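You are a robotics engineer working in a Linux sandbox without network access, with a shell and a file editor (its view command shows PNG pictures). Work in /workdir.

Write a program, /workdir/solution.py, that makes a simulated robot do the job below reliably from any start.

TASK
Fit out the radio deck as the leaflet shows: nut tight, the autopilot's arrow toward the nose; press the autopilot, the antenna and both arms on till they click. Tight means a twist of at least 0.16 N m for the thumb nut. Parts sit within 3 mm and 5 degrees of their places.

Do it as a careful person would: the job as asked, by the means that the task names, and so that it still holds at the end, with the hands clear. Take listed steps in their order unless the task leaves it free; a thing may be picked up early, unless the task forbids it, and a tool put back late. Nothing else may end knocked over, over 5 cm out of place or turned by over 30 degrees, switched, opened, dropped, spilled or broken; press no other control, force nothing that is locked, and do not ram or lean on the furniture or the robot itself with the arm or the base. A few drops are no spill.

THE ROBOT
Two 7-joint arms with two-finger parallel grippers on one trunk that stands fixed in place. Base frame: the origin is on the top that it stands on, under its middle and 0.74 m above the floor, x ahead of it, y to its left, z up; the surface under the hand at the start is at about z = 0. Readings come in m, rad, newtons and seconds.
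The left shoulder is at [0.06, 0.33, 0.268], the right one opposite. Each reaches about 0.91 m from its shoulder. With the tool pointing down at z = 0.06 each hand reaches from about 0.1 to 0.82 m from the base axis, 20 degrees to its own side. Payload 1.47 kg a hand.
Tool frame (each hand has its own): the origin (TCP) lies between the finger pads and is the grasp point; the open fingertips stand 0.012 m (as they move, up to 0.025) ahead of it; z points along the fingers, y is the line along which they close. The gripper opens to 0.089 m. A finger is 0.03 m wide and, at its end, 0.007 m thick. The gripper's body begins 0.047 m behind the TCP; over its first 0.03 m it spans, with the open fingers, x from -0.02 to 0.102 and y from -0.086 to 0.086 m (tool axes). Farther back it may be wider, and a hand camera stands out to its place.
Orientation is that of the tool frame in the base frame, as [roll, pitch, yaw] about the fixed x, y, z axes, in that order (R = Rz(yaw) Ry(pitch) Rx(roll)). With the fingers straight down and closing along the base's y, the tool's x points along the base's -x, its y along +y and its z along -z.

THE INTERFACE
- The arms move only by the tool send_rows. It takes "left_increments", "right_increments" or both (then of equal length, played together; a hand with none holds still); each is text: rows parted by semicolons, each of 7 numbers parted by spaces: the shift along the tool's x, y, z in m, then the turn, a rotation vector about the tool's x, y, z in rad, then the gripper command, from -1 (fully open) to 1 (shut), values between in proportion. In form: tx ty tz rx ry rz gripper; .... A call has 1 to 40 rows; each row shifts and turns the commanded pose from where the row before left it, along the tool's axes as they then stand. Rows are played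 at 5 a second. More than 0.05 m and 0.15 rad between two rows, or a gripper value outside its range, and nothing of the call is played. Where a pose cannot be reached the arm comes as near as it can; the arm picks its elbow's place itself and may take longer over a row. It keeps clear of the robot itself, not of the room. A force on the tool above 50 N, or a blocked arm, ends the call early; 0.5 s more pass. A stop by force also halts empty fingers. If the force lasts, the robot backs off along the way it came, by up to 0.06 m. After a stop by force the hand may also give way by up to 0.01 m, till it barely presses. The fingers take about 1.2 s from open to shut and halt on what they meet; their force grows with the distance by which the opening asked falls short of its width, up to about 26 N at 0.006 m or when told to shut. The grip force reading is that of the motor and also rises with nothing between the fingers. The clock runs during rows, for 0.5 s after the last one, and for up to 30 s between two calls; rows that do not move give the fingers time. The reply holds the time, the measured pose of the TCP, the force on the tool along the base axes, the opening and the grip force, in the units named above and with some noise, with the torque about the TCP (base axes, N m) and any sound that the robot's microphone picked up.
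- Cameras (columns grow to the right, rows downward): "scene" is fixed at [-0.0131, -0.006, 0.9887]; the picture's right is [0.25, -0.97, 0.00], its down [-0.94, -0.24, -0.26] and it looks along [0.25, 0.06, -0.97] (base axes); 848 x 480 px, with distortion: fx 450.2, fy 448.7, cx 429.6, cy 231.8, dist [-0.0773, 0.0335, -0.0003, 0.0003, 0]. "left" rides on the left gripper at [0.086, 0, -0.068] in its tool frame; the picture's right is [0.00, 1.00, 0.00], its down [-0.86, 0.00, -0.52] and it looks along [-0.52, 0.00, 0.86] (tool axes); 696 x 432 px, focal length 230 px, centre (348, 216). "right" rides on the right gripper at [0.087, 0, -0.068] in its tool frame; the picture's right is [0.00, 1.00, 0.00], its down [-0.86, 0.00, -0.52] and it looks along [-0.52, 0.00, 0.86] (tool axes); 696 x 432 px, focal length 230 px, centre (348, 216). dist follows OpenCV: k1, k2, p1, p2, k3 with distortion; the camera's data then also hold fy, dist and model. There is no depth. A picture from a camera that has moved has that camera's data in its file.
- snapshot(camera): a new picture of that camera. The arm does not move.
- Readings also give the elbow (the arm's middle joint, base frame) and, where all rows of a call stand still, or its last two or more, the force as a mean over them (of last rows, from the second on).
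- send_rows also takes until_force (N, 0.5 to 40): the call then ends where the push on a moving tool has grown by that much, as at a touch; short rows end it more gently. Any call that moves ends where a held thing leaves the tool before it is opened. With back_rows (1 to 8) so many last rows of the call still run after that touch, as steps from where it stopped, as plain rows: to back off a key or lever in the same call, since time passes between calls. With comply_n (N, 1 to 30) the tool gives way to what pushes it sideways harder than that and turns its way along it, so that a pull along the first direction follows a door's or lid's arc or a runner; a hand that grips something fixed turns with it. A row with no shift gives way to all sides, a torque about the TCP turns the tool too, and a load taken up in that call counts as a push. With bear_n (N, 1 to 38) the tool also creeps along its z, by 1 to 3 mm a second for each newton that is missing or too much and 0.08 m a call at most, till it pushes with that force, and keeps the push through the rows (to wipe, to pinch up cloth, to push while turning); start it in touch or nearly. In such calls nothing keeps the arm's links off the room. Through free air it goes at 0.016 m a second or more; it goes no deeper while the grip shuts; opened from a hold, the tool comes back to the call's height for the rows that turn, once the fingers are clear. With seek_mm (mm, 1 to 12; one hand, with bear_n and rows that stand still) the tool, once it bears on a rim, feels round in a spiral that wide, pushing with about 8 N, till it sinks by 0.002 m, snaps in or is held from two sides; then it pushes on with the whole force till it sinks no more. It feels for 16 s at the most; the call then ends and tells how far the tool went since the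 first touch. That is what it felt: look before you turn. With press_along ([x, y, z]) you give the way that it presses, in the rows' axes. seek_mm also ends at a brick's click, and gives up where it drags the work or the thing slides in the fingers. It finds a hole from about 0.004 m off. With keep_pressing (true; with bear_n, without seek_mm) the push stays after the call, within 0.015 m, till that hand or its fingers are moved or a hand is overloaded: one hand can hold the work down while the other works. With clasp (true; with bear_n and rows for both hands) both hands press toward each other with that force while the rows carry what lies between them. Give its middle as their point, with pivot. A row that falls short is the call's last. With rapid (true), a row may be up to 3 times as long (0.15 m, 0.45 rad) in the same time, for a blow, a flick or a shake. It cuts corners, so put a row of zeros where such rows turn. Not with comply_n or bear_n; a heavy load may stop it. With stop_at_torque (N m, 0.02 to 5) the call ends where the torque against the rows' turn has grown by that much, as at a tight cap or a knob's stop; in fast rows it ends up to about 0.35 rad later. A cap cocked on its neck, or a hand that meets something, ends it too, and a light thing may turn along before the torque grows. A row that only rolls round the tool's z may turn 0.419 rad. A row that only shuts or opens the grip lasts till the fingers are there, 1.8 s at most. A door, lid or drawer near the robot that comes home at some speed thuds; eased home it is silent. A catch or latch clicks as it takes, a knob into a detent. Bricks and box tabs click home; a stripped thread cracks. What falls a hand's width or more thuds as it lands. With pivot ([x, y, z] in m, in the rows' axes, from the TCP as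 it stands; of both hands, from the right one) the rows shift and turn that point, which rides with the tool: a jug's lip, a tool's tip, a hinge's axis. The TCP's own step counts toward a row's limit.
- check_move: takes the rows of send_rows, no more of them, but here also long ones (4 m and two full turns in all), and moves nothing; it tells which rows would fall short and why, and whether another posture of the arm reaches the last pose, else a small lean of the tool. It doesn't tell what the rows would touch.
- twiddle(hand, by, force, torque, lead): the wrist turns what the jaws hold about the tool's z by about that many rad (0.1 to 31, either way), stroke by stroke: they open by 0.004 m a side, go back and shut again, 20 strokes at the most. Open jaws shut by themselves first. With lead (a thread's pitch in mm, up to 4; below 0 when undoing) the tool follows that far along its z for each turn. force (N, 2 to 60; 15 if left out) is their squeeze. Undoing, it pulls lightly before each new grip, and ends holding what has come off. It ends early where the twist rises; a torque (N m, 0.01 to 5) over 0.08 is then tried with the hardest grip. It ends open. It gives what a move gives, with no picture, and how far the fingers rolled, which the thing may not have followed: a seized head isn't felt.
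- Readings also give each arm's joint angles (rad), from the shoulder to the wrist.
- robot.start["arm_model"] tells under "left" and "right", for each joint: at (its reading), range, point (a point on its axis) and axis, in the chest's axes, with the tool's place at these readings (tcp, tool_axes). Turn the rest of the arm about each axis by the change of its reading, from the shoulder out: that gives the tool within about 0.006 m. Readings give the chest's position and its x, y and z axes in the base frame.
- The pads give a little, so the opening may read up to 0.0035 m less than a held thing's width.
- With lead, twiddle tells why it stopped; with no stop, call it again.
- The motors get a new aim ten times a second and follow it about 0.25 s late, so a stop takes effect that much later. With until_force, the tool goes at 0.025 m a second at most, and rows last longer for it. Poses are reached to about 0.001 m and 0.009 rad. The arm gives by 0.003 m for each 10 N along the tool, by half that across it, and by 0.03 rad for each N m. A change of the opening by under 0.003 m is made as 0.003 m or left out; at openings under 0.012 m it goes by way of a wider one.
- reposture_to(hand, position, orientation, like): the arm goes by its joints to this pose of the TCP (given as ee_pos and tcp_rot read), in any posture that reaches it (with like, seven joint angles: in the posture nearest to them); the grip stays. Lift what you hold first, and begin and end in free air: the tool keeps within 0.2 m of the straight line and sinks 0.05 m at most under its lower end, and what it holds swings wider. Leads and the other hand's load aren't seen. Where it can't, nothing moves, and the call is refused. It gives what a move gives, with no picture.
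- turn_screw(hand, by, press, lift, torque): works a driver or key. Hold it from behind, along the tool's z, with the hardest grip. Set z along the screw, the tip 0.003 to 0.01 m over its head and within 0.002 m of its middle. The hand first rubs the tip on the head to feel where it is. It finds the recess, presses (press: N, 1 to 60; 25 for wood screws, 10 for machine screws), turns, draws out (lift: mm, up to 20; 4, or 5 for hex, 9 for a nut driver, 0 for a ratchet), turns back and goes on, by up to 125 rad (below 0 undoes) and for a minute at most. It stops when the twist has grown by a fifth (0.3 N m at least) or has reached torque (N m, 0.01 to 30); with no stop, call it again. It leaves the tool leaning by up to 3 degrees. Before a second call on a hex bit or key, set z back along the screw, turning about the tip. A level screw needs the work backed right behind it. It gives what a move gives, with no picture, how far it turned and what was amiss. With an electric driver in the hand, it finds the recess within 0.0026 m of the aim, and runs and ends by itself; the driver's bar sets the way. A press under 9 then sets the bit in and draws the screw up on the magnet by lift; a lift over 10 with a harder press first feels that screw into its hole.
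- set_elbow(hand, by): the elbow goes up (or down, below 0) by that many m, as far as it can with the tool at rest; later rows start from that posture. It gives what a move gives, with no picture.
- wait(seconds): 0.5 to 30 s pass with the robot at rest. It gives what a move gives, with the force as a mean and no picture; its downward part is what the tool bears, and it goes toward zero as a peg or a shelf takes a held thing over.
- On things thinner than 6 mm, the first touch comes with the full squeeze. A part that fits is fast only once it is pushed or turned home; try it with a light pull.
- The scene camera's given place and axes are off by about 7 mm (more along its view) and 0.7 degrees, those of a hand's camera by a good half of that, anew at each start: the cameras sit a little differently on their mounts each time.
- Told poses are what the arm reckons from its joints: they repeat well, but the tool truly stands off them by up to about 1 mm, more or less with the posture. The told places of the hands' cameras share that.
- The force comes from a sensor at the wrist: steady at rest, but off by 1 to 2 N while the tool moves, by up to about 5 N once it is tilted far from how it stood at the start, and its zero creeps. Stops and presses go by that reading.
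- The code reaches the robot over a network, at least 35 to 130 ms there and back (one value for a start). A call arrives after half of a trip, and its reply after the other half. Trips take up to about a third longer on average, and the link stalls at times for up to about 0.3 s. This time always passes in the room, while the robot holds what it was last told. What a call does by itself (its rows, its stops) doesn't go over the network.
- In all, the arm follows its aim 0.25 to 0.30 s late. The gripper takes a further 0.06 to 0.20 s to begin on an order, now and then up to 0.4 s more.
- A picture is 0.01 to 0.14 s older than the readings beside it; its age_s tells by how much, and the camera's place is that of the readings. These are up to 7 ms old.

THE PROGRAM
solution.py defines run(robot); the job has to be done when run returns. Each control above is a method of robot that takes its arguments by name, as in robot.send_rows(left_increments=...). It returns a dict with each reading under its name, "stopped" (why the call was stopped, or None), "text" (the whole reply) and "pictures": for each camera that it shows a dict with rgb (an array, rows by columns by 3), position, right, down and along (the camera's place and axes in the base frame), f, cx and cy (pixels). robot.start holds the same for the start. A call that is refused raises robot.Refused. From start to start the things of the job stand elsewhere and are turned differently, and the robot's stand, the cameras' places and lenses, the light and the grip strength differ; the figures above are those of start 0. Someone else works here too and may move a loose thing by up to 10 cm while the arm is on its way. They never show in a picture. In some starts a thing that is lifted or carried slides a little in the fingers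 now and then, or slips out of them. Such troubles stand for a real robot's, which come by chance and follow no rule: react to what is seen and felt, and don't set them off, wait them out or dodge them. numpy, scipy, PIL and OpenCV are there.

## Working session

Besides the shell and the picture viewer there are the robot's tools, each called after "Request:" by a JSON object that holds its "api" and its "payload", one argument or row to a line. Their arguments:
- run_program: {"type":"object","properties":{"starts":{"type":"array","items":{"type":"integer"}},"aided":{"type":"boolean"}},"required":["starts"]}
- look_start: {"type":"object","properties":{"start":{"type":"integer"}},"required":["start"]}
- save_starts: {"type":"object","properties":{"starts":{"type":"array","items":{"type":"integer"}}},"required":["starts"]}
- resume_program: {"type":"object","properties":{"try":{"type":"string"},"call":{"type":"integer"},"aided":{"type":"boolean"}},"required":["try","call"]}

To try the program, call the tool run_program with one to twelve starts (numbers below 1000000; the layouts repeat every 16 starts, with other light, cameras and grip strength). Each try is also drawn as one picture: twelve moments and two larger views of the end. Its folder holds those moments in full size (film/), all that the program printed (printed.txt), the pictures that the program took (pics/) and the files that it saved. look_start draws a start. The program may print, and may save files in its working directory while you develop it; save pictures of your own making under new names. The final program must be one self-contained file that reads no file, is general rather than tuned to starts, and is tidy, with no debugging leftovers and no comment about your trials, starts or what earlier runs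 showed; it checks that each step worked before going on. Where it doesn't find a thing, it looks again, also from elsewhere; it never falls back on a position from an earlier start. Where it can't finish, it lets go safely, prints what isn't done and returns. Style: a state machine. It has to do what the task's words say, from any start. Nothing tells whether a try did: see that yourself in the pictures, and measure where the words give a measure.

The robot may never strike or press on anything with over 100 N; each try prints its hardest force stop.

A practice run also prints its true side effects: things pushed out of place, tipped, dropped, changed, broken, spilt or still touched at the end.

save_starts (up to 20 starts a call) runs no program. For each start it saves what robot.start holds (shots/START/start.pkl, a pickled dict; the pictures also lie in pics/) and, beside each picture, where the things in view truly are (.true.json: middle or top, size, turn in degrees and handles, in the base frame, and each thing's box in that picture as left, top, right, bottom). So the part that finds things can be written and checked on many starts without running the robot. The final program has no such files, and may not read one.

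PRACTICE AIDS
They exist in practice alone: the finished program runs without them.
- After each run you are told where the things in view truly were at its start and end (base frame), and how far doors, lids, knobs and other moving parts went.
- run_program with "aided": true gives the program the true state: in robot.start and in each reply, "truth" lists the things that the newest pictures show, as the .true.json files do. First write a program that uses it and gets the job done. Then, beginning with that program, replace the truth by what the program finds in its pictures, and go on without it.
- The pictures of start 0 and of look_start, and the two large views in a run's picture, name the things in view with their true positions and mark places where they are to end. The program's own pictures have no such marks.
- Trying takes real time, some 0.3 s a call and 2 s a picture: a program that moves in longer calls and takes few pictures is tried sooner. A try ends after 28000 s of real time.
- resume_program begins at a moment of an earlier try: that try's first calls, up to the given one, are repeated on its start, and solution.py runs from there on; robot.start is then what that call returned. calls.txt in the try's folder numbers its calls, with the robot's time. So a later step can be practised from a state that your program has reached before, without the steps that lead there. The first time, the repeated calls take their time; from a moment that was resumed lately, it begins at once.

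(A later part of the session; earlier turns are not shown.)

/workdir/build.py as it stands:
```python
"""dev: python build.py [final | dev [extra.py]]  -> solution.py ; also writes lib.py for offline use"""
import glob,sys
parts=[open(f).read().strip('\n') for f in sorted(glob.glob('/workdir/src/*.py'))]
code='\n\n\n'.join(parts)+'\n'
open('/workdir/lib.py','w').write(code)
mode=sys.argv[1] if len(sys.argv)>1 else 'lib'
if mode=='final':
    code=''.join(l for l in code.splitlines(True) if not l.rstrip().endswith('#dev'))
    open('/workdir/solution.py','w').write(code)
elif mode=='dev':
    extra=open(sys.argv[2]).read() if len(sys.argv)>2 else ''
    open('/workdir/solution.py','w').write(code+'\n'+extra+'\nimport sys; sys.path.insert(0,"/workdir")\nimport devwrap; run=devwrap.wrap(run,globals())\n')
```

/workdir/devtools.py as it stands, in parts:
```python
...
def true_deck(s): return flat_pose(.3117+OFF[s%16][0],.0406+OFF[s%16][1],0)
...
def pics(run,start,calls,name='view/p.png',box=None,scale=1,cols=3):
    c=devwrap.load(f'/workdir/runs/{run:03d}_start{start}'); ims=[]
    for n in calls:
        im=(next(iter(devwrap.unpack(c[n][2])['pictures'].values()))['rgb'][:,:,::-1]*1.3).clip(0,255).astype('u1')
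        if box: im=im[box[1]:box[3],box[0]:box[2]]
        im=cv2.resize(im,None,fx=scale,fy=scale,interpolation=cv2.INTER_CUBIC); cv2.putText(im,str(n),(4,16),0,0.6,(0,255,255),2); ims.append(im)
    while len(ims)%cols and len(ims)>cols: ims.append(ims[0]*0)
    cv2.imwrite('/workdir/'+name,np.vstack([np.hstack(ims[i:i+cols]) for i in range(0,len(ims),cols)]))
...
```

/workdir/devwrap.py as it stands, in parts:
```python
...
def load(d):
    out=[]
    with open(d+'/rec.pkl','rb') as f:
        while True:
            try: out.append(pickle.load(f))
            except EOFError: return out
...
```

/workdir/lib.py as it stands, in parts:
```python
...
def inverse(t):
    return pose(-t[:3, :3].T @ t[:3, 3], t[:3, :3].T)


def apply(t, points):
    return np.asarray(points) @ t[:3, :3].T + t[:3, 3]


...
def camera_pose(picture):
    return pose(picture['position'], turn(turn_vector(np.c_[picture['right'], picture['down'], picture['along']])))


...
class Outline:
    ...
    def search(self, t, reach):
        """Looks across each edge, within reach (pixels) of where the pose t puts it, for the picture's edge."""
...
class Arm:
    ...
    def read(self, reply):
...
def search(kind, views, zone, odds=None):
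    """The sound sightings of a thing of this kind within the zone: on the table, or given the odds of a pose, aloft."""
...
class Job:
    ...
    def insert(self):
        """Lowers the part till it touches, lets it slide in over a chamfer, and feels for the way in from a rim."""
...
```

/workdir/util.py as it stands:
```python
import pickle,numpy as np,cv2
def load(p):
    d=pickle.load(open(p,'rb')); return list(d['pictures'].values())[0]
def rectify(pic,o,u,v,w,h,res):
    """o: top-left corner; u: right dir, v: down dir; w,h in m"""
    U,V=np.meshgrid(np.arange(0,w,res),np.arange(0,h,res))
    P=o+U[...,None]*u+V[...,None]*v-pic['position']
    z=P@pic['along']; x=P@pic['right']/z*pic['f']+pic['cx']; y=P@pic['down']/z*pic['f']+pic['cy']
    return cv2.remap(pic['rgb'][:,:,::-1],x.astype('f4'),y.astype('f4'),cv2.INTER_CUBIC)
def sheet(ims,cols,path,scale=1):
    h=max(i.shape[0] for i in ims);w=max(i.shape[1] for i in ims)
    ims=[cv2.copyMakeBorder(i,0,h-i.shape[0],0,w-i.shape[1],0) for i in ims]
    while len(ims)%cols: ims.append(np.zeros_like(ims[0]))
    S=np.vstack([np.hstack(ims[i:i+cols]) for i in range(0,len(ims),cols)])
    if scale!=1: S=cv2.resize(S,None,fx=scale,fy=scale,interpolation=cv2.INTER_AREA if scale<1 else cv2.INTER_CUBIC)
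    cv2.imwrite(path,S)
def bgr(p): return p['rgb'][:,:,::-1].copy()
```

View /workdir/runs/031_start52/film.png

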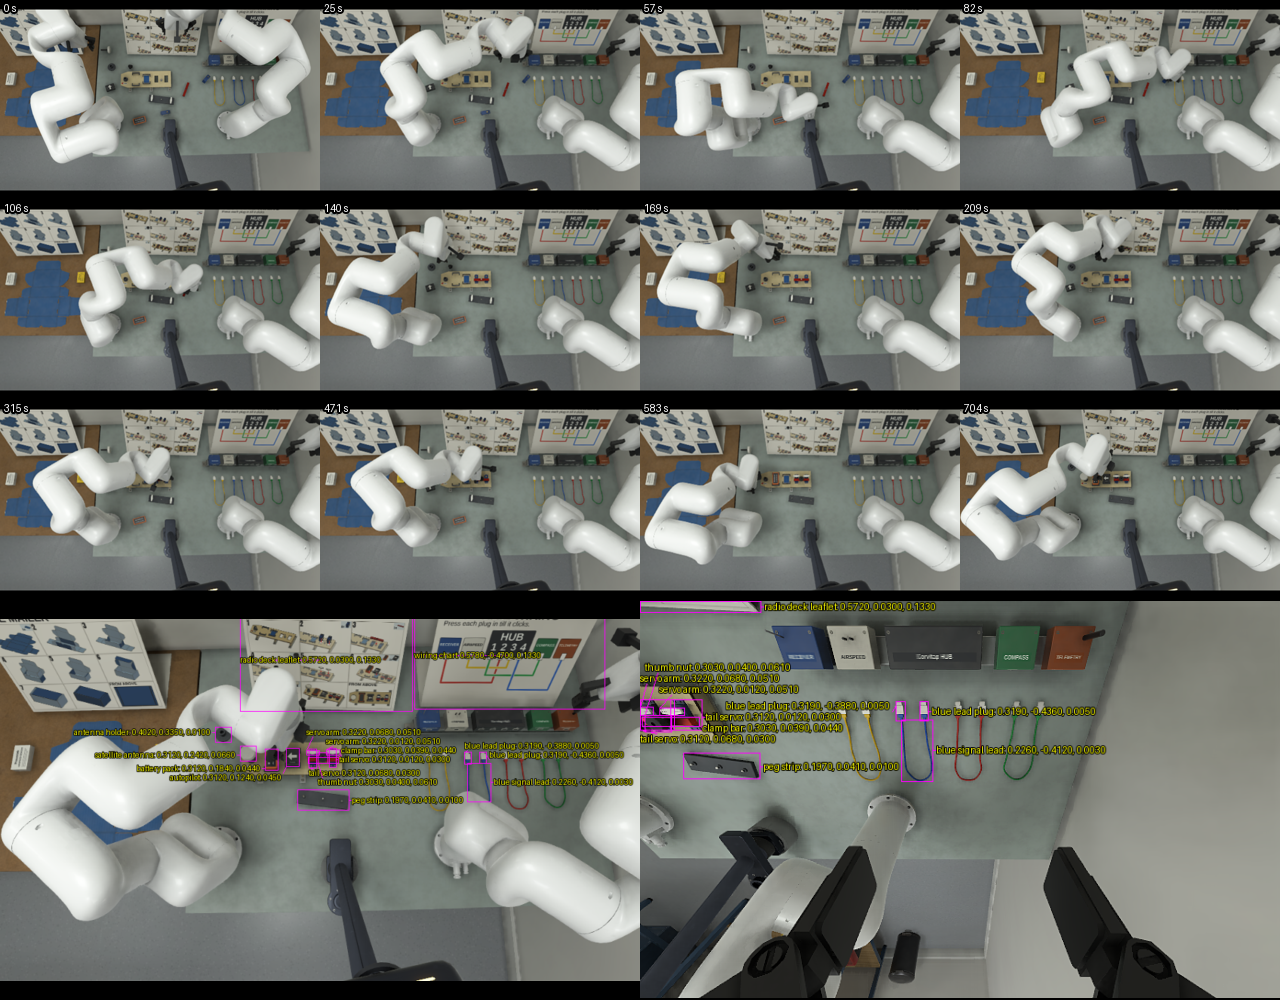

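```bash
cd /workdir && for s in 52 55; do echo == $s; awk '{printf "%s:%s:%s ", $1,int($2),substr($4,1,3)} END{print ""}' runs/031_start$s/calls.txt | tr ' ' '\n' | awk -F: '$3=="twi"{f=1} f&&n++<110{printf "%s ",$0}'; echo; done; ls runs/031_start52/pics | head -8; ls runs/031_start52/pics | wc -l; cat devtools.py | head -60
```

```text
== 52
150:315:twi 151:376:twi 152:424:twi 153:436:twi 154:437:sen 155:438:rep 156:440:sen 157:440:sna 158:442:sen 159:443:rep 160:443:sna 161:447:sen 162:447:sna 163:449:sen 164:450:sen 165:451:sen 166:453:sen 167:456:rep 168:456:sna 169:458:sen 170:458:sna 171:459:sen 172:460:sen 173:464:sen 174:466:sen 175:468:sen 176:470:sen 177:471:rep 178:473:sen 179:473:sna 180:475:rep 181:477:sen 182:477:sna 183:480:rep 184:480:sna 185:483:rep 186:483:sna 187:485:sen 188:489:rep 189:489:sna 190:492:sen 191:492:sna 192:493:sen 193:495:sen 194:496:sen 195:497:sen 196:498:rep 197:498:sna 198:500:sen 199:500:sna 200:502:sen 201:503:sen 202:505:sen 203:508:sen 204:509:sen 205:510:rep 206:512:sen 207:512:sna 208:515:rep 209:516:sen 210:516:sna 211:520:sen 212:520:sna 213:521:sen 214:523:sen 215:524:sen 216:526:sen 217:528:rep 218:528:sna 219:530:sen 220:530:sna 221:532:sen 222:533:sen 223:537:sen 224:539:sen 225:541:sen 226:542:sen 227:543:rep 228:545:sen 229:545:sna 230:547:rep 231:549:sen 232:549:sna 233:552:sen 234:552:sna 235:554:sen 236:556:sen 237:558:sen 238:559:sen 239:562:rep 240:562:sna 241:565:sen 242:565:sna 243:566:sen 244:567:sen 245:571:sen 246:572:sen 247:573:rep 248:574:sen 249:575:sna 250:578:rep 251:579:sen 252:579:sna 253:583:sen 254:583:sna 255:585:sen 256:586:sen 257:588:sen 258:590:sen 259:597:rep 
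== 55
135:275:twi 136:337:twi 137:372:twi 138:385:twi 139:386:sen 140:387:rep 141:388:sen 142:388:sna 143:390:sen 144:393:rep 145:393:sna 146:396:sen 147:396:sna 148:398:sen 149:399:sen 150:401:sen 151:402:sen 152:405:rep 153:405:sna 154:407:sen 155:407:sna 156:409:sen 157:410:sen 158:413:sen 159:416:sen 160:418:sen 161:419:sen 162:420:rep 163:421:sen 164:422:sna 165:425:rep 166:426:sen 167:426:sna 168:430:sen 169:430:sna 170:432:sen 171:433:rep 172:433:sna 173:436:sen 174:436:sna 175:438:sen 176:439:sen 177:441:sen 178:442:sen 179:445:rep 180:445:sna 181:447:sen 182:447:sna 183:449:sen 184:450:sen 185:452:sen 186:455:sen 187:456:sen 188:457:rep 189:458:sen 190:458:sna 191:460:rep 192:462:sen 193:462:sna 194:465:rep 195:465:sna 196:469:rep 197:469:sna 198:471:sen 199:475:rep 200:475:sna 201:477:sen 202:477:sna 203:479:sen 204:480:sen 205:482:sen 206:483:sen 207:484:rep 208:484:sna 209:486:sen 210:486:sna 211:487:sen 212:488:sen 213:492:sen 214:494:sen 215:496:sen 216:498:sen 217:499:rep 218:500:sen 219:500:sna 220:503:rep 221:505:sen 222:505:sna 223:508:sen 224:508:sna 225:510:sen 226:512:sen 227:513:sen 228:515:sen 229:517:rep 230:517:sna 231:521:sen 232:521:sna 233:522:sen 234:523:sen 235:527:sen 236:528:sen 237:529:rep 238:531:sen 239:531:sna 240:533:rep 241:534:sen 242:534:sna 243:538:sen 244:538:sna 
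000_left.json
000_left.png
000_right.json
000_right.png
000_scene.json
000_scene.png
006_left.json
006_left.png
186
import sys,glob,pickle,time; sys.path.insert(0,'/workdir')
from lib import *
import lib,devwrap
from util import sheet
OFF={s:k for k,v in {(0.0,0.0):(0,4,6),(0.05,.25):(1,11),(0,.3):(13,),(.05,.15):(8,9,10),(0,.1):(2,),(.05,.05):(3,5,7,12,14,15)}.items() for s in v}
def true_deck(s): return flat_pose(.3117+OFF[s%16][0],.0406+OFF[s%16][1],0)
def views(d):
    """arms, list of views (with .n call number, .truth)"""
    c=devwrap.load(d)
    class R: start=devwrap.unpack(c[0][2])
    arms={h:Arm(R,h) for h in ('left','right')}; out=[]
    for i,(n,k,r) in enumerate(c[1:],1):
        if isinstance(r,str): continue
        if n=='snapshot' and k['camera'] in arms:
            v=View(devwrap.unpack(r)['pictures'][k['camera']],arms[k['camera']]); v.n=i; v.truth=r.get('truth'); out.append(v)
        elif 'left_ee_pos' in r:
            for a in arms.values(): a.read(r)
    return arms,out
def surveys(): return {int(d.split('start')[1]):d for d in sorted(glob.glob('/workdir/runs/01[01]_start*'))}
def draw(view,items,box=None,scale=1,gain=1.3):
    """items: (shape, world pose[, colour])"""
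    im=(view.rgb[:,:,::-1]*gain).clip(0,255).astype('u1')
    if box is None: box=(0,0,im.shape[1],im.shape[0])
    x0,y0,x1,y1=[max(0,int(b)) for b in box]
    im=cv2.resize(im[y0:y1,x0:x1],None,fx=scale,fy=scale,interpolation=cv2.INTER_CUBIC)
    for it in items:
        t=inverse(view.pose)@it[1]; o=Outline(view,it[0],t,(),max(1,4/scale))
        for p in (o.pixels+0.5-(x0,y0))*scale-0.5:
            cv2.circle(im,(int(round(p[0]*8)),int(round(p[1]*8))),5,it[2] if len(it)>2 else (0,255,0),-1,cv2.LINE_AA,3)
    return im
def crop(view,shape,t,size=240,m=1.5,items=None,gain=1.5):
    c=apply(inverse(view.pose)@t,shape.middle); u=view.project(c); r=max(12,shape.radius/c[2]*view.f*m)
    return draw(view,[(shape,t)] if items is None else items,(u[0]-r,u[1]-r,u[0]+r,u[1]+r),size/(2*r),gain)
def ortho(v,T,x0,x1,y0,y1,z,res=0.4):
    U,V=np.meshgrid(np.arange(y1,y0,-res),np.arange(x1,x0,-res))
    P=apply(inverse(v.pose)@T,np.dstack([V,U,np.full_like(U,z)])/1000)
    im=(v.sample(v.project(P))[:,:,::-1]*1.3).clip(0,255).astype('u1').copy()
    for y in range(int(np.ceil(y0/10))*10+10,y1,10):
        c=int((y1-y)/res); im[::6,c]=(0,255,255)
        if y%20==0: cv2.putText(im,str(y),(c-10,12),0,0.35,(0,0,255))
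    for x in range(int(np.ceil(x0/10))*10+10,x1,10):
        r=int((x1-x)/res); im[r,::6]=(0,255,255); cv2.putText(im,str(x),(2,r+4),0,0.35,(0,0,255))
    return im
def replay(run,start,stop=None,verbose=False):
    """the Job as it stood when the recorded calls ran out (or at call `stop`)"""
    lib.note=(lambda *a:print(*a)) if verbose else (lambda *a:None)
    r=devwrap.Replay(f'/workdir/runs/{run:03d}_start{start}',stop); job=Job(r)
    import io,contextlib
    try:
        with contextlib.redirect_stdout(sys.stdout if verbose else io.StringIO()): job.run()
    except devwrap.Diverged as e: print('replay ended:',e,r._n)
    return job
def pics(run,start,calls,name='view/p.png',box=None,scale=1,cols=3):
    c=devwrap.load(f'/workdir/runs/{run:03d}_start{start}'); ims=[]
    for n in calls:
        im=(next(iter(devwrap.unpack(c[n][2])['pictures'].values()))['rgb'][:,:,::-1]*1.3).clip(0,255).astype('u1')
        if box: im=im[box[1]:box[3],box[0]:box[2]]
        im=cv2.resize(im,None,fx=scale,fy=scale,interpolation=cv2.INTER_CUBIC); cv2.putText(im,str(n),(4,16),0,0.6,(0,255,255),2); ims.append(im)
    while len(ims)%cols and len(ims)>cols: ims.append(ims[0]*0)
    cv2.imwrite('/workdir/'+name,np.vstack([np.hstack(ims[i:i+cols]) for i in range(0,len(ims),cols)]))
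```

```bash
cd /workdir && cat > /tmp/o.py <<'E'
import sys; sys.path.insert(0,'/workdir')
from devtools import *
import json,os
def orth(run,s,n,yc):
    fs=sorted(glob.glob(f'/workdir/runs/{run}_start{s}/pics/*_left.png'))
    f=fs[n]
    j=json.load(open(f[:-4]+'.json')); im=cv2.imread(f)
    P=camera_pose(j); T=true_deck(s)
    U,V=np.meshgrid(np.arange(yc+32,yc-32,-0.2),np.arange(36,-20,-0.2))
    p=apply(inverse(P)@T,np.dstack([V,U,np.full_like(U,56.8)])/1000)
    px=p[...,:2]/p[...,2:]*j['f']+np.array([j['cx'],j['cy']])-0.5
    o=(cv2.remap(im,px.astype('f4'),None,cv2.INTER_CUBIC)*1.2).clip(0,255).astype('u1')
    o[130,::8]=(0,255,255); cv2.putText(o,f'{s} {os.path.basename(f)[:3]}',(4,16),0,0.6,(0,255,255),2)
    return o
rows=[]
for s,calls,yc in ((52,(179,182,184,186,207),28),(55,(190,193,195,197,219),-28)):
    snaps=[int(l.split()[0]) for l in open(f'/workdir/runs/031_start{s}/calls.txt') if 'snapshot' in l]
    print(len(snaps),len(glob.glob(f'/workdir/runs/031_start{s}/pics/*_left.png')))
    rows.append(np.hstack([orth('031',s,snaps.index(c)+1,yc) for c in calls]))
cv2.imwrite('/workdir/view/p.png',np.vstack(rows))
E
./py /tmp/o.py
```

```text
90 91
82 83
```

View /workdir/view/p.png

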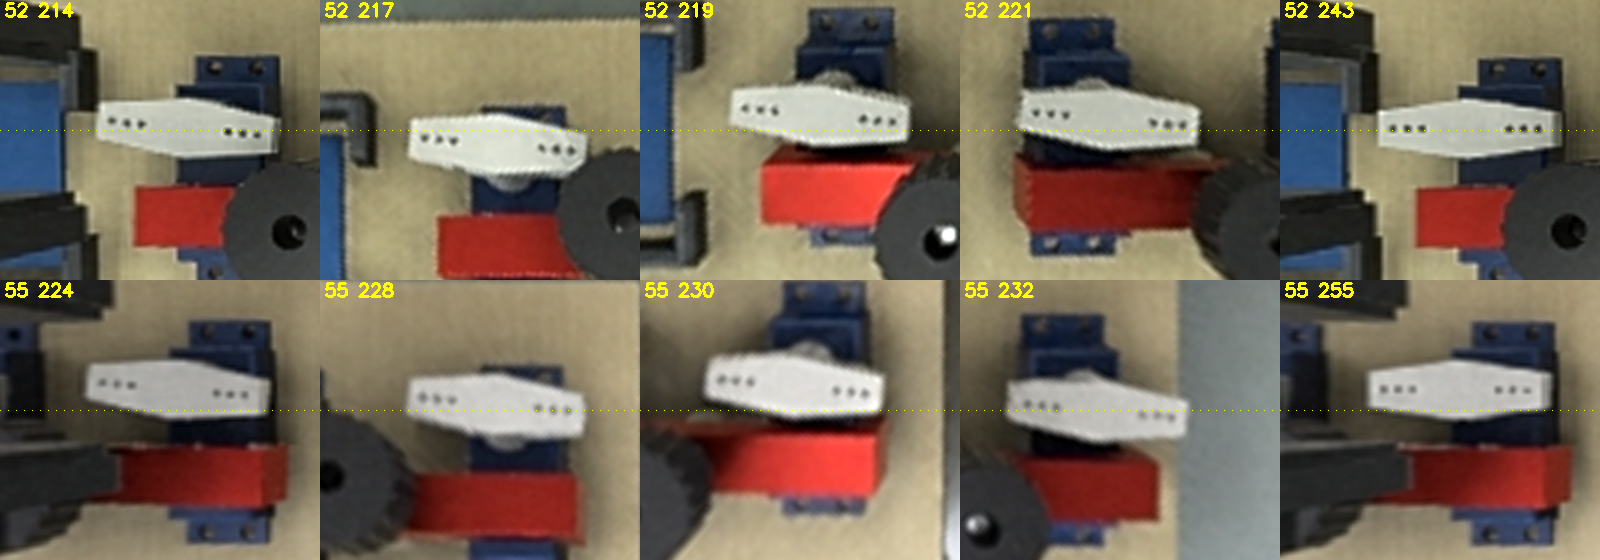

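```bash
cd /workdir && cp solution.py bak/solution_final_031.py && ./py build.py dev && tail -3 solution.py
```

```text
import sys; sys.path.insert(0,"/workdir")
import devwrap; run=devwrap.wrap(run,globals())
```

Request:
{"api": "run_program", "payload": {
  "starts": [52,55],
  "aided": true
}}

```text
start 52: the program ran to its end; ended at 902 s after 431 calls; force stops 0; side effects: none; picture: runs/032_start52/film.png
truly, at the start (base frame, m): tail servo middle [0.12, 0.021, 0.022], turned -80.0 degrees; tail servo middle [0.312, -0.219, 0.022], turned -42.0 degrees; clamp bar middle [0.255, -0.101, 0.007], turned 158.0 degrees; battery pack middle [0.08, 0.164, 0.01], turned -166.0 degrees; servo arm middle [0.205, 0.095, 0.019], turned -98.0 degrees; servo arm middle [0.189, -0.012, 0.019], turned -98.0 degrees; thumb nut middle [0.397, 0.221, 0.012], turned -95.0 degrees; autopilot middle [0.273, 0.335, 0.009], turned -162.0 degrees; satellite antenna middle [0.506, 0.372, 0.021], turned 90.0 degrees; radio deck leaflet middle [0.572, 0.03, 0.133], turned -92.0 degrees; antenna holder middle [0.402, 0.335, 0.01], turned -90.0 degrees; receiver box middle [0.337, 0.51, 0.009], turned 0.0 degrees; blue mailer right lid wing middle [0.342, 0.62, 0.002], turned to 0.0 degrees (shut 90.0, open 0.0); blue mailer right back ear middle [0.253, 0.61, 0.002], turned to 0.0 degrees (shut 90.0, open 0.0); blue mailer right inner wall middle [0.167, 0.531, 0.002], turned to 0.0 degrees (shut 90.0, open 0.0); peg strip middle [0.197, 0.041, 0.01], turned -98.0 degrees
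truly, at the end (base frame, m): tail servo middle [0.312, 0.068, 0.03], turned 0.0 degrees; tail servo middle [0.312, 0.012, 0.03], turned 0.0 degrees; clamp bar middle [0.302, 0.039, 0.044], turned 90.0 degrees; battery pack middle [0.312, 0.184, 0.044], turned -90.0 degrees; servo arm middle [0.322, 0.012, 0.051], turned 180.0 degrees; servo arm middle [0.322, 0.068, 0.051], turned 180.0 degrees; thumb nut middle [0.303, 0.04, 0.061], turned 29.0 degrees; autopilot middle [0.312, 0.124, 0.045], turned -90.0 degrees; satellite antenna middle [0.312, 0.242, 0.066], turned -18.0 degrees; peg strip middle [0.198, 0.041, 0.01], turned -97.0 degrees; radio deck leaflet middle [0.572, 0.03, 0.133], turned -92.0 degrees; antenna holder middle [0.402, 0.335, 0.01], turned -90.0 degrees; blue lead plug middle [0.319, -0.436, 0.005], turned -90.0 degrees; blue lead plug middle [0.319, -0.388, 0.005], turned -90.0 degrees; blue signal lead middle [0.226, -0.412, 0.003]; wiring chart middle [0.578, -0.47, 0.133], turned -90.0 degrees
truly, parts that move: blue mailer right lid wing turns from 90 (shut) to 0 (open) degrees: 0 at the start, 0 to 0 on the way, 0 at the end; blue mailer right back ear turns from 90 (shut) to 0 (open) degrees: 0 at the start, 0 to 0 on the way, 0 at the end; blue mailer right inner wall turns from 90 (shut) to 0 (open) degrees: 0 at the start, 0 to 0 on the way, 0 at the end; blue mailer right outer wall turns from 90 (shut) to 0 (open) degrees: -0 at the start, -0 to -0 on the way, -0 at the end; blue mailer right wall top turns from 90 (shut) to 0 (open) degrees: 0 at the start, 0 to 0 on the way, 0 at the end; blue mailer right front ear turns from 90 (shut) to 0 (open) degrees: -0 at the start, -0 to -0 on the way, -0 at the end; blue mailer left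 wall top turns from 90 (shut) to 0 (open) degrees: 0 at the start, 0 to 0 on the way, 0 at the end; blue mailer left outer wall turns from 90 (shut) to 0 (open) degrees: -0 at the start, -0 to -0 on the way, -0 at the end
front servo: the servo slipped out of the fingers
clamp bar: the clamp bar slipped out of the fingers
thumb nut: the thumb nut slipped out of the fingers
autopilot: the autopilot slipped out of the fingers
The radio deck is fitted out.

start 55: the program ran to its end; ended at 609 s after 262 calls; force stops 0; side effects: none; picture: runs/032_start55/film.png
truly, at the start (base frame, m): tail servo middle [0.452, 0.211, 0.022], turned 60.0 degrees; tail servo middle [0.458, 0.088, 0.022], turned -61.0 degrees; clamp bar middle [0.104, 0.104, 0.007], turned -168.0 degrees; battery pack middle [0.295, 0.419, 0.01], turned -43.0 degrees; servo arm middle [0.246, 0.131, 0.019], turned -75.0 degrees; servo arm middle [0.275, 0.027, 0.019], turned -75.0 degrees; thumb nut middle [0.235, 0.323, 0.01], turned -167.0 degrees; autopilot middle [0.254, 0.216, 0.009], turned 37.0 degrees; satellite antenna middle [0.122, 0.211, 0.021], turned -169.0 degrees; radio deck leaflet middle [0.601, 0.145, 0.133], turned -89.0 degrees; peg strip middle [0.26, 0.079, 0.01], turned -75.0 degrees; receiver box middle [0.387, 0.56, 0.009], turned 0.0 degrees; antenna holder middle [0.452, 0.385, 0.01], turned -90.0 degrees; yellow lead plug middle [0.369, -0.222, 0.005], turned -90.0 degrees; blue mailer right inner wall middle [0.217, 0.581, 0.002], turned to 0.0 degrees (shut 90.0, open 0.0); yellow lead plug middle [0.369, -0.27, 0.005], turned -90.0 degrees
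truly, at the end (base frame, m): tail servo middle [0.362, 0.118, 0.03], turned 0.0 degrees; tail servo middle [0.362, 0.062, 0.03], turned 0.0 degrees; clamp bar middle [0.354, 0.089, 0.044], turned -91.0 degrees; battery pack middle [0.362, 0.234, 0.044], turned -90.0 degrees; servo arm middle [0.372, 0.062, 0.051], turned 180.0 degrees; servo arm middle [0.372, 0.118, 0.051], turned 180.0 degrees; thumb nut middle [0.353, 0.09, 0.061], turned 63.0 degrees; autopilot middle [0.31, 0.209, 0.009], turned 36.0 degrees; satellite antenna middle [0.122, 0.211, 0.021], turned -169.0 degrees; peg strip middle [0.26, 0.08, 0.01], turned -75.0 degrees; radio deck leaflet middle [0.601, 0.145, 0.133], turned -89.0 degrees; blue lead plug middle [0.369, -0.386, 0.005], turned -90.0 degrees; blue signal lead middle [0.275, -0.362, 0.003]; receiver box middle [0.387, 0.56, 0.009], turned 0.0 degrees; blue lead plug middle [0.369, -0.338, 0.005], turned -90.0 degrees; blue mailer right inner wall middle [0.217, 0.581, 0.002], turned to 0.0 degrees (shut 90.0, open 0.0)
truly, parts that move: blue mailer right inner wall turns from 90 (shut) to 0 (open) degrees: 0 at the start, 0 to 0 on the way, 0 at the end; blue mailer right wall top turns from 90 (shut) to 0 (open) degrees: 0 at the start, 0 to 0 on the way, 0 at the end; blue mailer right lid wing turns from 90 (shut) to 0 (open) degrees: 0 at the start, 0 to 0 on the way, 0 at the end; blue mailer right back ear turns from 90 (shut) to 0 (open) degrees: 0 at the start, 0 to 0 on the way, 0 at the end; blue mailer right outer wall turns from 90 (shut) to 0 (open) degrees: -0 at the start, -0 to -0 on the way, -0 at the end
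autopilot: no hand gets at it where it lies
autopilot: no hand gets at it where it lies
autopilot: no hand gets at it where it lies
autopilot: no hand gets at it where it lies
autopilot: no hand gets at it where it lies
autopilot: no hand gets at it where it lies
autopilot: no hand gets at it where it lies
autopilot: no hand gets at it where it lies
autopilot: no hand gets at it where it lies
autopilot: no hand gets at it where it lies
autopilot: no hand gets at it where it lies
Not done: autopilot, antenna
```

```bash
cd /workdir && grep -n 'STEP autopilot' runs/032_start55/log.txt; awk '/STEP autopilot/{f=1} f' runs/032_start55/log.txt | cut -c1-190 | grep -vE 'STATE' | head -50; ls runs/032_start55/pics | grep png | tail -40 | tr '\n' ' '
```

```text
388:==== STEP autopilot
==== STEP autopilot
move left 1.5 final tip [-3.   0.   5.5] z [ 0.  0. -1.] 0.036 0.006 0.003 [0. 0. 0.]
  #189 reposture_to l n=1  t=459.4 p=[0.2553, 0.215, 0.1203] f=[-0.7, 0.6, 0.0] w=0.04 q3=0.0  | 
  #190 send_rows l n=1  t=460.4 p=[0.2555, 0.2149, 0.1203] f=[-0.7, 0.5, 0.0] w=0.048 q3=-0.002  | 
  #191 snap left
hover [-0.   0.2 -0. ] [-0.  -0.   0.1] sup 0.86 agr 0.61 px 2420 share 1.00 sd [0.2 0.2 0.4]
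  #192 send_rows l n=6 {'until_force': 6} t=464.0 p=[0.2556, 0.215, 0.0547] f=[-0.7, 0.8, 0.1] w=0.048 q3=-0.002  | 
  #193 snap left
hover [0.1 1.7 0. ] [0.  0.  1.6] sup 0.22 agr -0.81 px 4360 share 1.00 sd [0.5 0.6 0.4]
  #194 send_rows l n=6  t=466.2 p=[0.2551, 0.2149, 0.1201] f=[-0.5, 0.6, -0.1] w=0.048 q3=0.002  | 
  #195 reposture_to l n=1  t=468.6 p=[0.2545, 0.2172, 0.1604] f=[-0.8, 0.5, -0.1] w=0.0483 q3=-0.002  | 
  #196 send_rows l n=1  t=470.0 p=[0.2543, 0.2173, 0.16] f=[-0.7, 0.6, -0.2] w=0.0888 q3=-0.002  | 
  #197 snap left
  #198 reposture_to l n=1  t=473.1 p=[0.2543, 0.2171, 0.1596] f=[-0.6, 0.5, 0.0] w=0.0888 q3=0.012  | 
  #199 snap left
  #200 reposture_to l n=1  t=476.2 p=[0.2543, 0.2173, 0.16] f=[-0.6, 0.5, -0.1] w=0.0888 q3=0.035  | 
  #201 snap left
autopilot  at [0.3098 0.2101 0.0002] up 1.00 score 2221 agree 0.55 support 0.97 px 4235 share 0.69
TROUBLE no hand gets at it where it lies 
  #202 reposture_to l n=1  t=482.8 p=[0.3104, 0.2099, 0.1601] f=[-1.0, 0.8, 0.1] w=0.0888 q3=-0.023  | 
  #203 snap left
  #204 reposture_to l n=1  t=485.9 p=[0.3096, 0.2101, 0.1598] f=[-0.8, 0.5, 0.0] w=0.0888 q3=0.016  | 
  #205 snap left
  #206 reposture_to l n=1  t=489.1 p=[0.3094, 0.2102, 0.1595] f=[-0.6, 0.7, 0.3] w=0.0888 q3=0.038  | 
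  #207 snap left
autopilot  at [0.3098 0.2102 0.0001] up 1.00 score 1435 agree 0.53 support 0.90 px 3158 share 0.56
TROUBLE no hand gets at it where it lies 
  #208 reposture_to l n=1  t=495.7 p=[0.3096, 0.2102, 0.1598] f=[-0.6, 0.6, -0.1] w=0.0888 q3=-0.026  | 
  #209 snap left
  #210 reposture_to l n=1  t=498.8 p=[0.3097, 0.2104, 0.1603] f=[-0.6, 0.5, 0.0] w=0.0888 q3=0.026  | 
  #211 snap left
  #212 reposture_to l n=1  t=501.9 p=[0.3094, 0.2105, 0.1599] f=[-0.7, 0.7, 0.0] w=0.0888 q3=0.037  | 
  #213 snap left
autopilot  at [0.3097 0.2103 0.0002] up 1.00 score 1413 agree 0.53 support 0.89 px 3165 share 0.56
TROUBLE no hand gets at it where it lies 
  #214 reposture_to l n=1  t=509.3 p=[0.3094, 0.2102, 0.1601] f=[-0.5, 0.7, -0.1] w=0.0888 q3=-0.014  | 
  #215 snap left
  #216 reposture_to l n=1  t=512.4 p=[0.3095, 0.2103, 0.1597] f=[-1.0, 0.4, 0.1] w=0.0888 q3=0.031  | 
  #217 snap left
  #218 reposture_to l n=1  t=515.5 p=[0.3098, 0.2103, 0.1602] f=[-0.7, 0.4, -0.1] w=0.0888 q3=0.051  | 
  #219 snap left
autopilot  at [0.3097 0.2101 0.    ] up 1.00 score 1434 agree 0.53 support 0.90 px 3163 share 0.56
TROUBLE no hand gets at it where it lies 
  #220 reposture_to l n=1  t=522.2 p=[0.3093, 0.2101, 0.1595] f=[-0.7, 0.3, 0.3] w=0.0888 q3=-0.021  | 
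  #221 snap left
  #222 reposture_to l n=1  t=525.2 p=[0.3095, 0.21, 0.16] f=[-0.8, 0.7, 0.2] w=0.0888 q3=0.024  | 
  #223 snap left
  #224 reposture_to l n=1  t=528.4 p=[0.3094, 0.2104, 0.1596] f=[-0.5, 0.7, 0.3] w=0.0888 q3=0.042  | 
  #225 snap left
autopilot  at [0.3097 0.2102 0.0001] up 1.00 score 1475 agree 0.53 support 0.91 px 3168 share 0.56
203_left.png 205_left.png 211_left.png 213_left.png 221_left.png 224_left.png 226_left.png 230_left.png 232_left.png 234_left.png 237_left.png 239_left.png 241_left.png 243_left.png 245_left.png 247_left.png 250_left.png 252_left.png 254_left.png 256_left.png 258_left.png 260_left.png 262_left.png 265_left.png 267_left.png 269_left.png 271_left.png 273_left.png 275_left.png 277_left.png 280_left.png 282_left.png 284_left.png 286_left.png 288_left.png 290_left.png 292_left.png 295_left.png 297_left.png 299_left.png 
```

```bash
cd /workdir && cat > /tmp/o.py <<'E'
import sys; sys.path.insert(0,'/workdir')
from devtools import *
pics(32,55,[203,205,207],box=(200,60,500,330),scale=1.6)
E
./py /tmp/o.py; sed -n 60,200p devtools.py; ls dev
```

```text
    cv2.imwrite('/workdir/'+name,np.vstack([np.hstack(ims[i:i+cols]) for i in range(0,len(ims),cols)]))
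def old_job(run,start,stop=None):
    """replays a run with its own solution.py"""
    import importlib.util,io,contextlib
    d=f'/workdir/runs/{run:03d}_start{start}'
    spec=importlib.util.spec_from_file_location('old',d+'/solution.py'); m=importlib.util.module_from_spec(spec); spec.loader.exec_module(m)
    m.note=lambda *a:None
    r=devwrap.Replay(d,stop); job=m.Job(r)
    try:
        with contextlib.redirect_stdout(io.StringIO()): job.run()
    except devwrap.Diverged as e: pass
    return job,m
def state(run,start,stop=None):
    """the state of a recorded run before call `stop`, as a Job of the present code (cached)"""
    import os
    f=f'/workdir/cache/state_{run}_{start}_{stop}.pkl'
    if not os.path.exists(f):
        j,m=old_job(run,start,stop); L=j.room.loose
        s=dict(deck=j.room.deck.pose,boards=[b.pose for b in getattr(j.room,'boards',None) or j.room.fixtures[1:]],loose=[(t.kind.name,t.pose,t.fixed,t.near) for t in L],
               room={k:getattr(j.room,k) for k in('seen','free','bench','clutter')},step=j.step and j.step.name,thing=j.thing and L.index(j.thing),arm=j.arm.name,
               arms=[({k:getattr(a,k) for k in('tool','joints','opening','aim','asked','mount_error','calibrated','table_tone','in_hand','grasped')},a.load and L.index(a.load)) for a in j.arms])
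        pickle.dump(s,open(f,'wb'))
    s=pickle.load(open(f,'rb')); j=Job(devwrap.Replay(f'/workdir/runs/{run:03d}_start{start}')); room=j.room
    room.deck.pose=s['deck']; room.fixtures=[Thing(RAIL,s['deck'])]+[Thing(BOARD,p) for p in s['boards']]; vars(room).update(s['room'])
    for t,(n,p,fx,near) in zip(room.loose,s['loose']): assert t.kind.name==n; t.pose,t.fixed,t.near=p,fx,near
    for a,(v,load) in zip(j.arms,s['arms']): vars(a).update(v); a.load=None if load is None else room.loose[load]
    j.step=next((x for x in STEPS if x.name==s['step']),None); j.thing=None if s['thing'] is None else room.loose[s['thing']]; j.arm=j.left if s['arm']=='left' else j.right
    j.calls=j.left.robot._c
    return j
def view_at(j,n):
    """picture n of the run that state() came from, with that state's calibration"""
    name,k,r=j.calls[n]; arm=j.left if k['camera']=='left' else j.right
    m=next(x[2] for x in j.calls[n::-1] if isinstance(x[2],dict) and 'left_opening' in x[2]); keep=arm.opening; arm.opening=float(m[arm.name+'_opening'])
    v=View(devwrap.unpack(r)['pictures'][arm.name],arm); arm.opening=keep; v.n=n; v.truth=r.get('truth'); return v
cal.pkl
col.pkl
found0.pkl
found1.pkl
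found11.pkl
found13.pkl
found2.pkl
found3.pkl
found4.pkl
found5.pkl
found6.pkl
found7.pkl
found8.pkl
found9.pkl
handviews.py
label.py
pics.py
postures.py
rail.py
rail2.py
refusals.py
resume.json
seq.py
show_found.py
survey.py
t6.py
t_find.py
t_flip.py
t_hand.py
t_hand2.py
t_hand3.py
t_imprint.py
t_plan.py
text.py
unused.py
x.py
x_drop.py
x_resume.py
```

View /workdir/view/p.png

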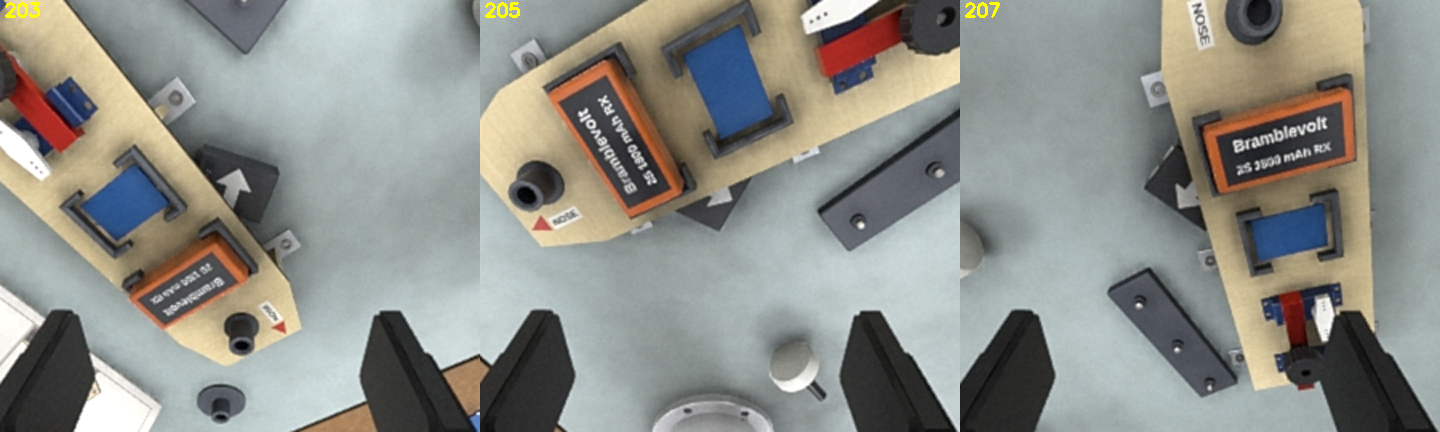

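```bash
cd /workdir && cat dev/t_plan.py; cat dev/x_drop.py; cat mkpre; cat dev/x_resume.py | head -40
```

```text
from devtools import *
import traceback
cal=pickle.load(open('dev/cal.pkl','rb')); S=surveys()
K={k.name:k for k in LOOSE+[DECK,BOARD]}
def setup(s):
    arms,V=views(S[s]); arms['left'].mount_error=twist(cal[s][0][:6]); A=[arms['left'],arms['right']]
    room=Room(A)
    for n,p in pickle.load(open(f'dev/found{s}.pkl','rb')):
        if n=='deck': room.deck.pose=p; room.fixtures.append(Thing(RAIL,p))
        elif n=='leaflet': room.fixtures.append(Thing(BOARD,p))
        elif n in K: next(t for t in room.loose if t.kind is K[n] and t.pose is None).pose=p
    for v in V: v.expect(room.things())
    room.chart(V); return A,room,V
def desc(m):
    t=m.source@m.grip; g=m.target@m.grip
    return f"{m.arm.name[0]} c{m.cost:.1f} w{m.width*1000:.0f} tilt{np.degrees(np.arccos(-t[2,2].clip(-1,1))):.0f}>{np.degrees(np.arccos(-g[2,2].clip(-1,1))):.0f} tip{(apply(m.grip,(0,0,fingertip(m.width)))*1000).round()} sp{m.spare*1000:.1f}/{m.release*1000:.1f}"+(f" out{(m.way_out*1000).round()}" if m.way_out.any() else '')+('' if m.final else f" via {m.target[:2,3].round(2)} up{m.target[2,2]:.1f}")
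if __name__=='__main__':
  for s in map(int,sys.argv[1].split(',')):
    A,room,V=setup(s); print('START',s,len(room.clutter))
    for st in STEPS:
        th=next(t for t in room.loose if t.kind is st.kind and not t.fixed); seat=room.deck.pose@st.seat; out=[]; t0=time.time()
        try:
            for k in range(4):
                m=Planner(room,A,th,st).next_move(); out.append(desc(m)); th.pose=m.target
                if m.final: break
        except Trouble as e: out.append('TROUBLE '+str(e))
        th.pose=seat; th.fixed=True
        if len(sys.argv)>2 or len(out)>1 or 'TROUBLE' in out[0] or 'out' in out[0] or m.cost>4.5: print(f'  {st.name[:14]:14s} {time.time()-t0:.1f}s',' | '.join(out))
_carry=Job.carry
def carry(self):
    if not hasattr(self,'rng'): self.rng=np.random.default_rng(int(abs(self.arm.mount_error[0,3])*1e8)); self.dropped=set()
    if self.move.final and self.step not in self.dropped:
        self.dropped.add(self.step)
        if self.rng.random()<0.6:
            arm,move=self.arm,self.move
            rise = max(CARRY_HEIGHT - apply(move.target, self.thing.shape.corners)[:, 2].min(), 0.03)
            off=self.rng.uniform(-1,1,3)*(0.035,0.05,0)
            self.room.travel(arm, shifted(self.placing(), Z * rise+off))
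            near=apply(arm.tool @ arm.in_hand, arm.load.shape.middle) * (1, 1, 0)
            arm.load.lose(near); arm.load=None; arm.grip(FULL_OPENING); note('DROP',self.step.name,near)
            raise Trouble('dropped on purpose')
    return _carry(self)
Job.carry=carry
#!/usr/bin/env python3
# mkpre RUN START CALL [state [one]] : /tmp/pre.py (if not empty) runs first
import json,sys,os
a=sys.argv; src=open('/tmp/pre.py').read()
pre=('globals().update(j=j,robot=robot)\ndef _f():\n'+''.join('    '+l+'\n' for l in src.splitlines())+'_f()\n') if src.strip() else ''
json.dump(dict(run=int(a[1]),start=int(a[2]),call=int(a[3]),pre=pre,state=a[4] if len(a)>4 else None,one=len(a)>5),open('/workdir/dev/resume.json','w'))
os.system('cd /workdir; ./py build.py dev dev/x_resume.py')
import sys; sys.path.insert(0,'/workdir')
def run(robot):
    import devtools,lib,json
    cfg=json.load(open('/workdir/dev/resume.json'))
    lib.note=note
    j=devtools.state(cfg['run'],cfg['start'],cfg['call']+1)
    for a in j.arms: a.robot=robot
    for t in j.room.loose: t.sure=t.pose is not None
    for st,t in zip(lib.STEPS,[None]*9):
        if st is j.step: break
        j.seated[st]=min((t for t in j.room.loose if t.fixed),key=lambda t:lib.apart(t.pose,j.room.deck.pose@st.seat)[0])
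    exec(cfg.get('pre',''),vars(lib),dict(j=j,robot=robot))
    if cfg.get('state'):
        j.clear_view=getattr(j,cfg['state'])
        if cfg.get('one'): j.choose=lambda:None
        j.run()
```

```bash
cd /workdir && cat > /tmp/mv.py <<'E'
# displacements seen in dev runs: a hover that fails, then the thing is found elsewhere
import re,glob,numpy as np
n=0;runs=0
for f in sorted(glob.glob('/workdir/runs/0[123]*/log.txt')):
    L=open(f).read().split('\n')
    if not any('STEP antenna' in l or 'STEP autopilot' in l for l in L): continue
    runs+=1
    step=None;p=None
    for i,l in enumerate(L):
        if l.startswith('==== STEP'): step=l[10:]
        m=re.search(r' p=\[([^\]]*)\]',l)
        if m: p=np.array(eval(m[1]))
        m=re.match(r'hover .* sup (\S+) agr (\S+)',l)
        if m and float(m[1])<0.55 and float(m[2])<0.1:
            for k in L[i:i+60]:
                mm=re.match(r'(.*?) +(aloft )?at \[([^\]]*)\].*support (\S+)',k)
                if mm and float(mm[4])>0.75:
                    q=np.array([float(x) for x in mm[3].split()]); print(f.split('/')[3],step,'|',mm[1],p[:2].round(3),q[:2].round(3),round(np.linalg.norm(q[:2]-p[:2])*1000)); n+=1; break
print(n,runs)
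E
./py /tmp/mv.py
```

```text
013_start0 thumb nut | thumb nut [0.394 0.255] [0.352 0.334] 89
018_start4 thumb nut | thumb nut [0.419 0.17 ] [0.441 0.221] 56
018_start7 autopilot | autopilot [0.253 0.216] [0.22  0.302] 92
019_start17 thumb nut | thumb nut [0.457 0.491] [0.462 0.436] 55
019_start18 antenna | antenna [0.333 0.491] [0.196 0.448] 143
019_start19 clamp bar | clamp bar [0.258 0.345] [0.241 0.404] 61
024_start23 front servo arm | servo arm [ 0.343 -0.057] [ 0.413 -0.068] 72
024_start26 autopilot | autopilot [0.222 0.462] [0.158 0.4  ] 89
024_start28 rear servo arm | servo arm [ 0.302 -0.05 ] [ 0.392 -0.042] 91
030_start38 thumb nut | thumb nut [0.234 0.249] [0.162 0.271] 75
030_start42 clamp bar | clamp bar [0.304 0.065] [0.24  0.003] 90
032_start52 thumb nut | thumb nut [0.447 0.106] [0.405 0.169] 76
032_start55 autopilot | autopilot [0.256 0.215] [0.31 0.21] 54
13 42
```

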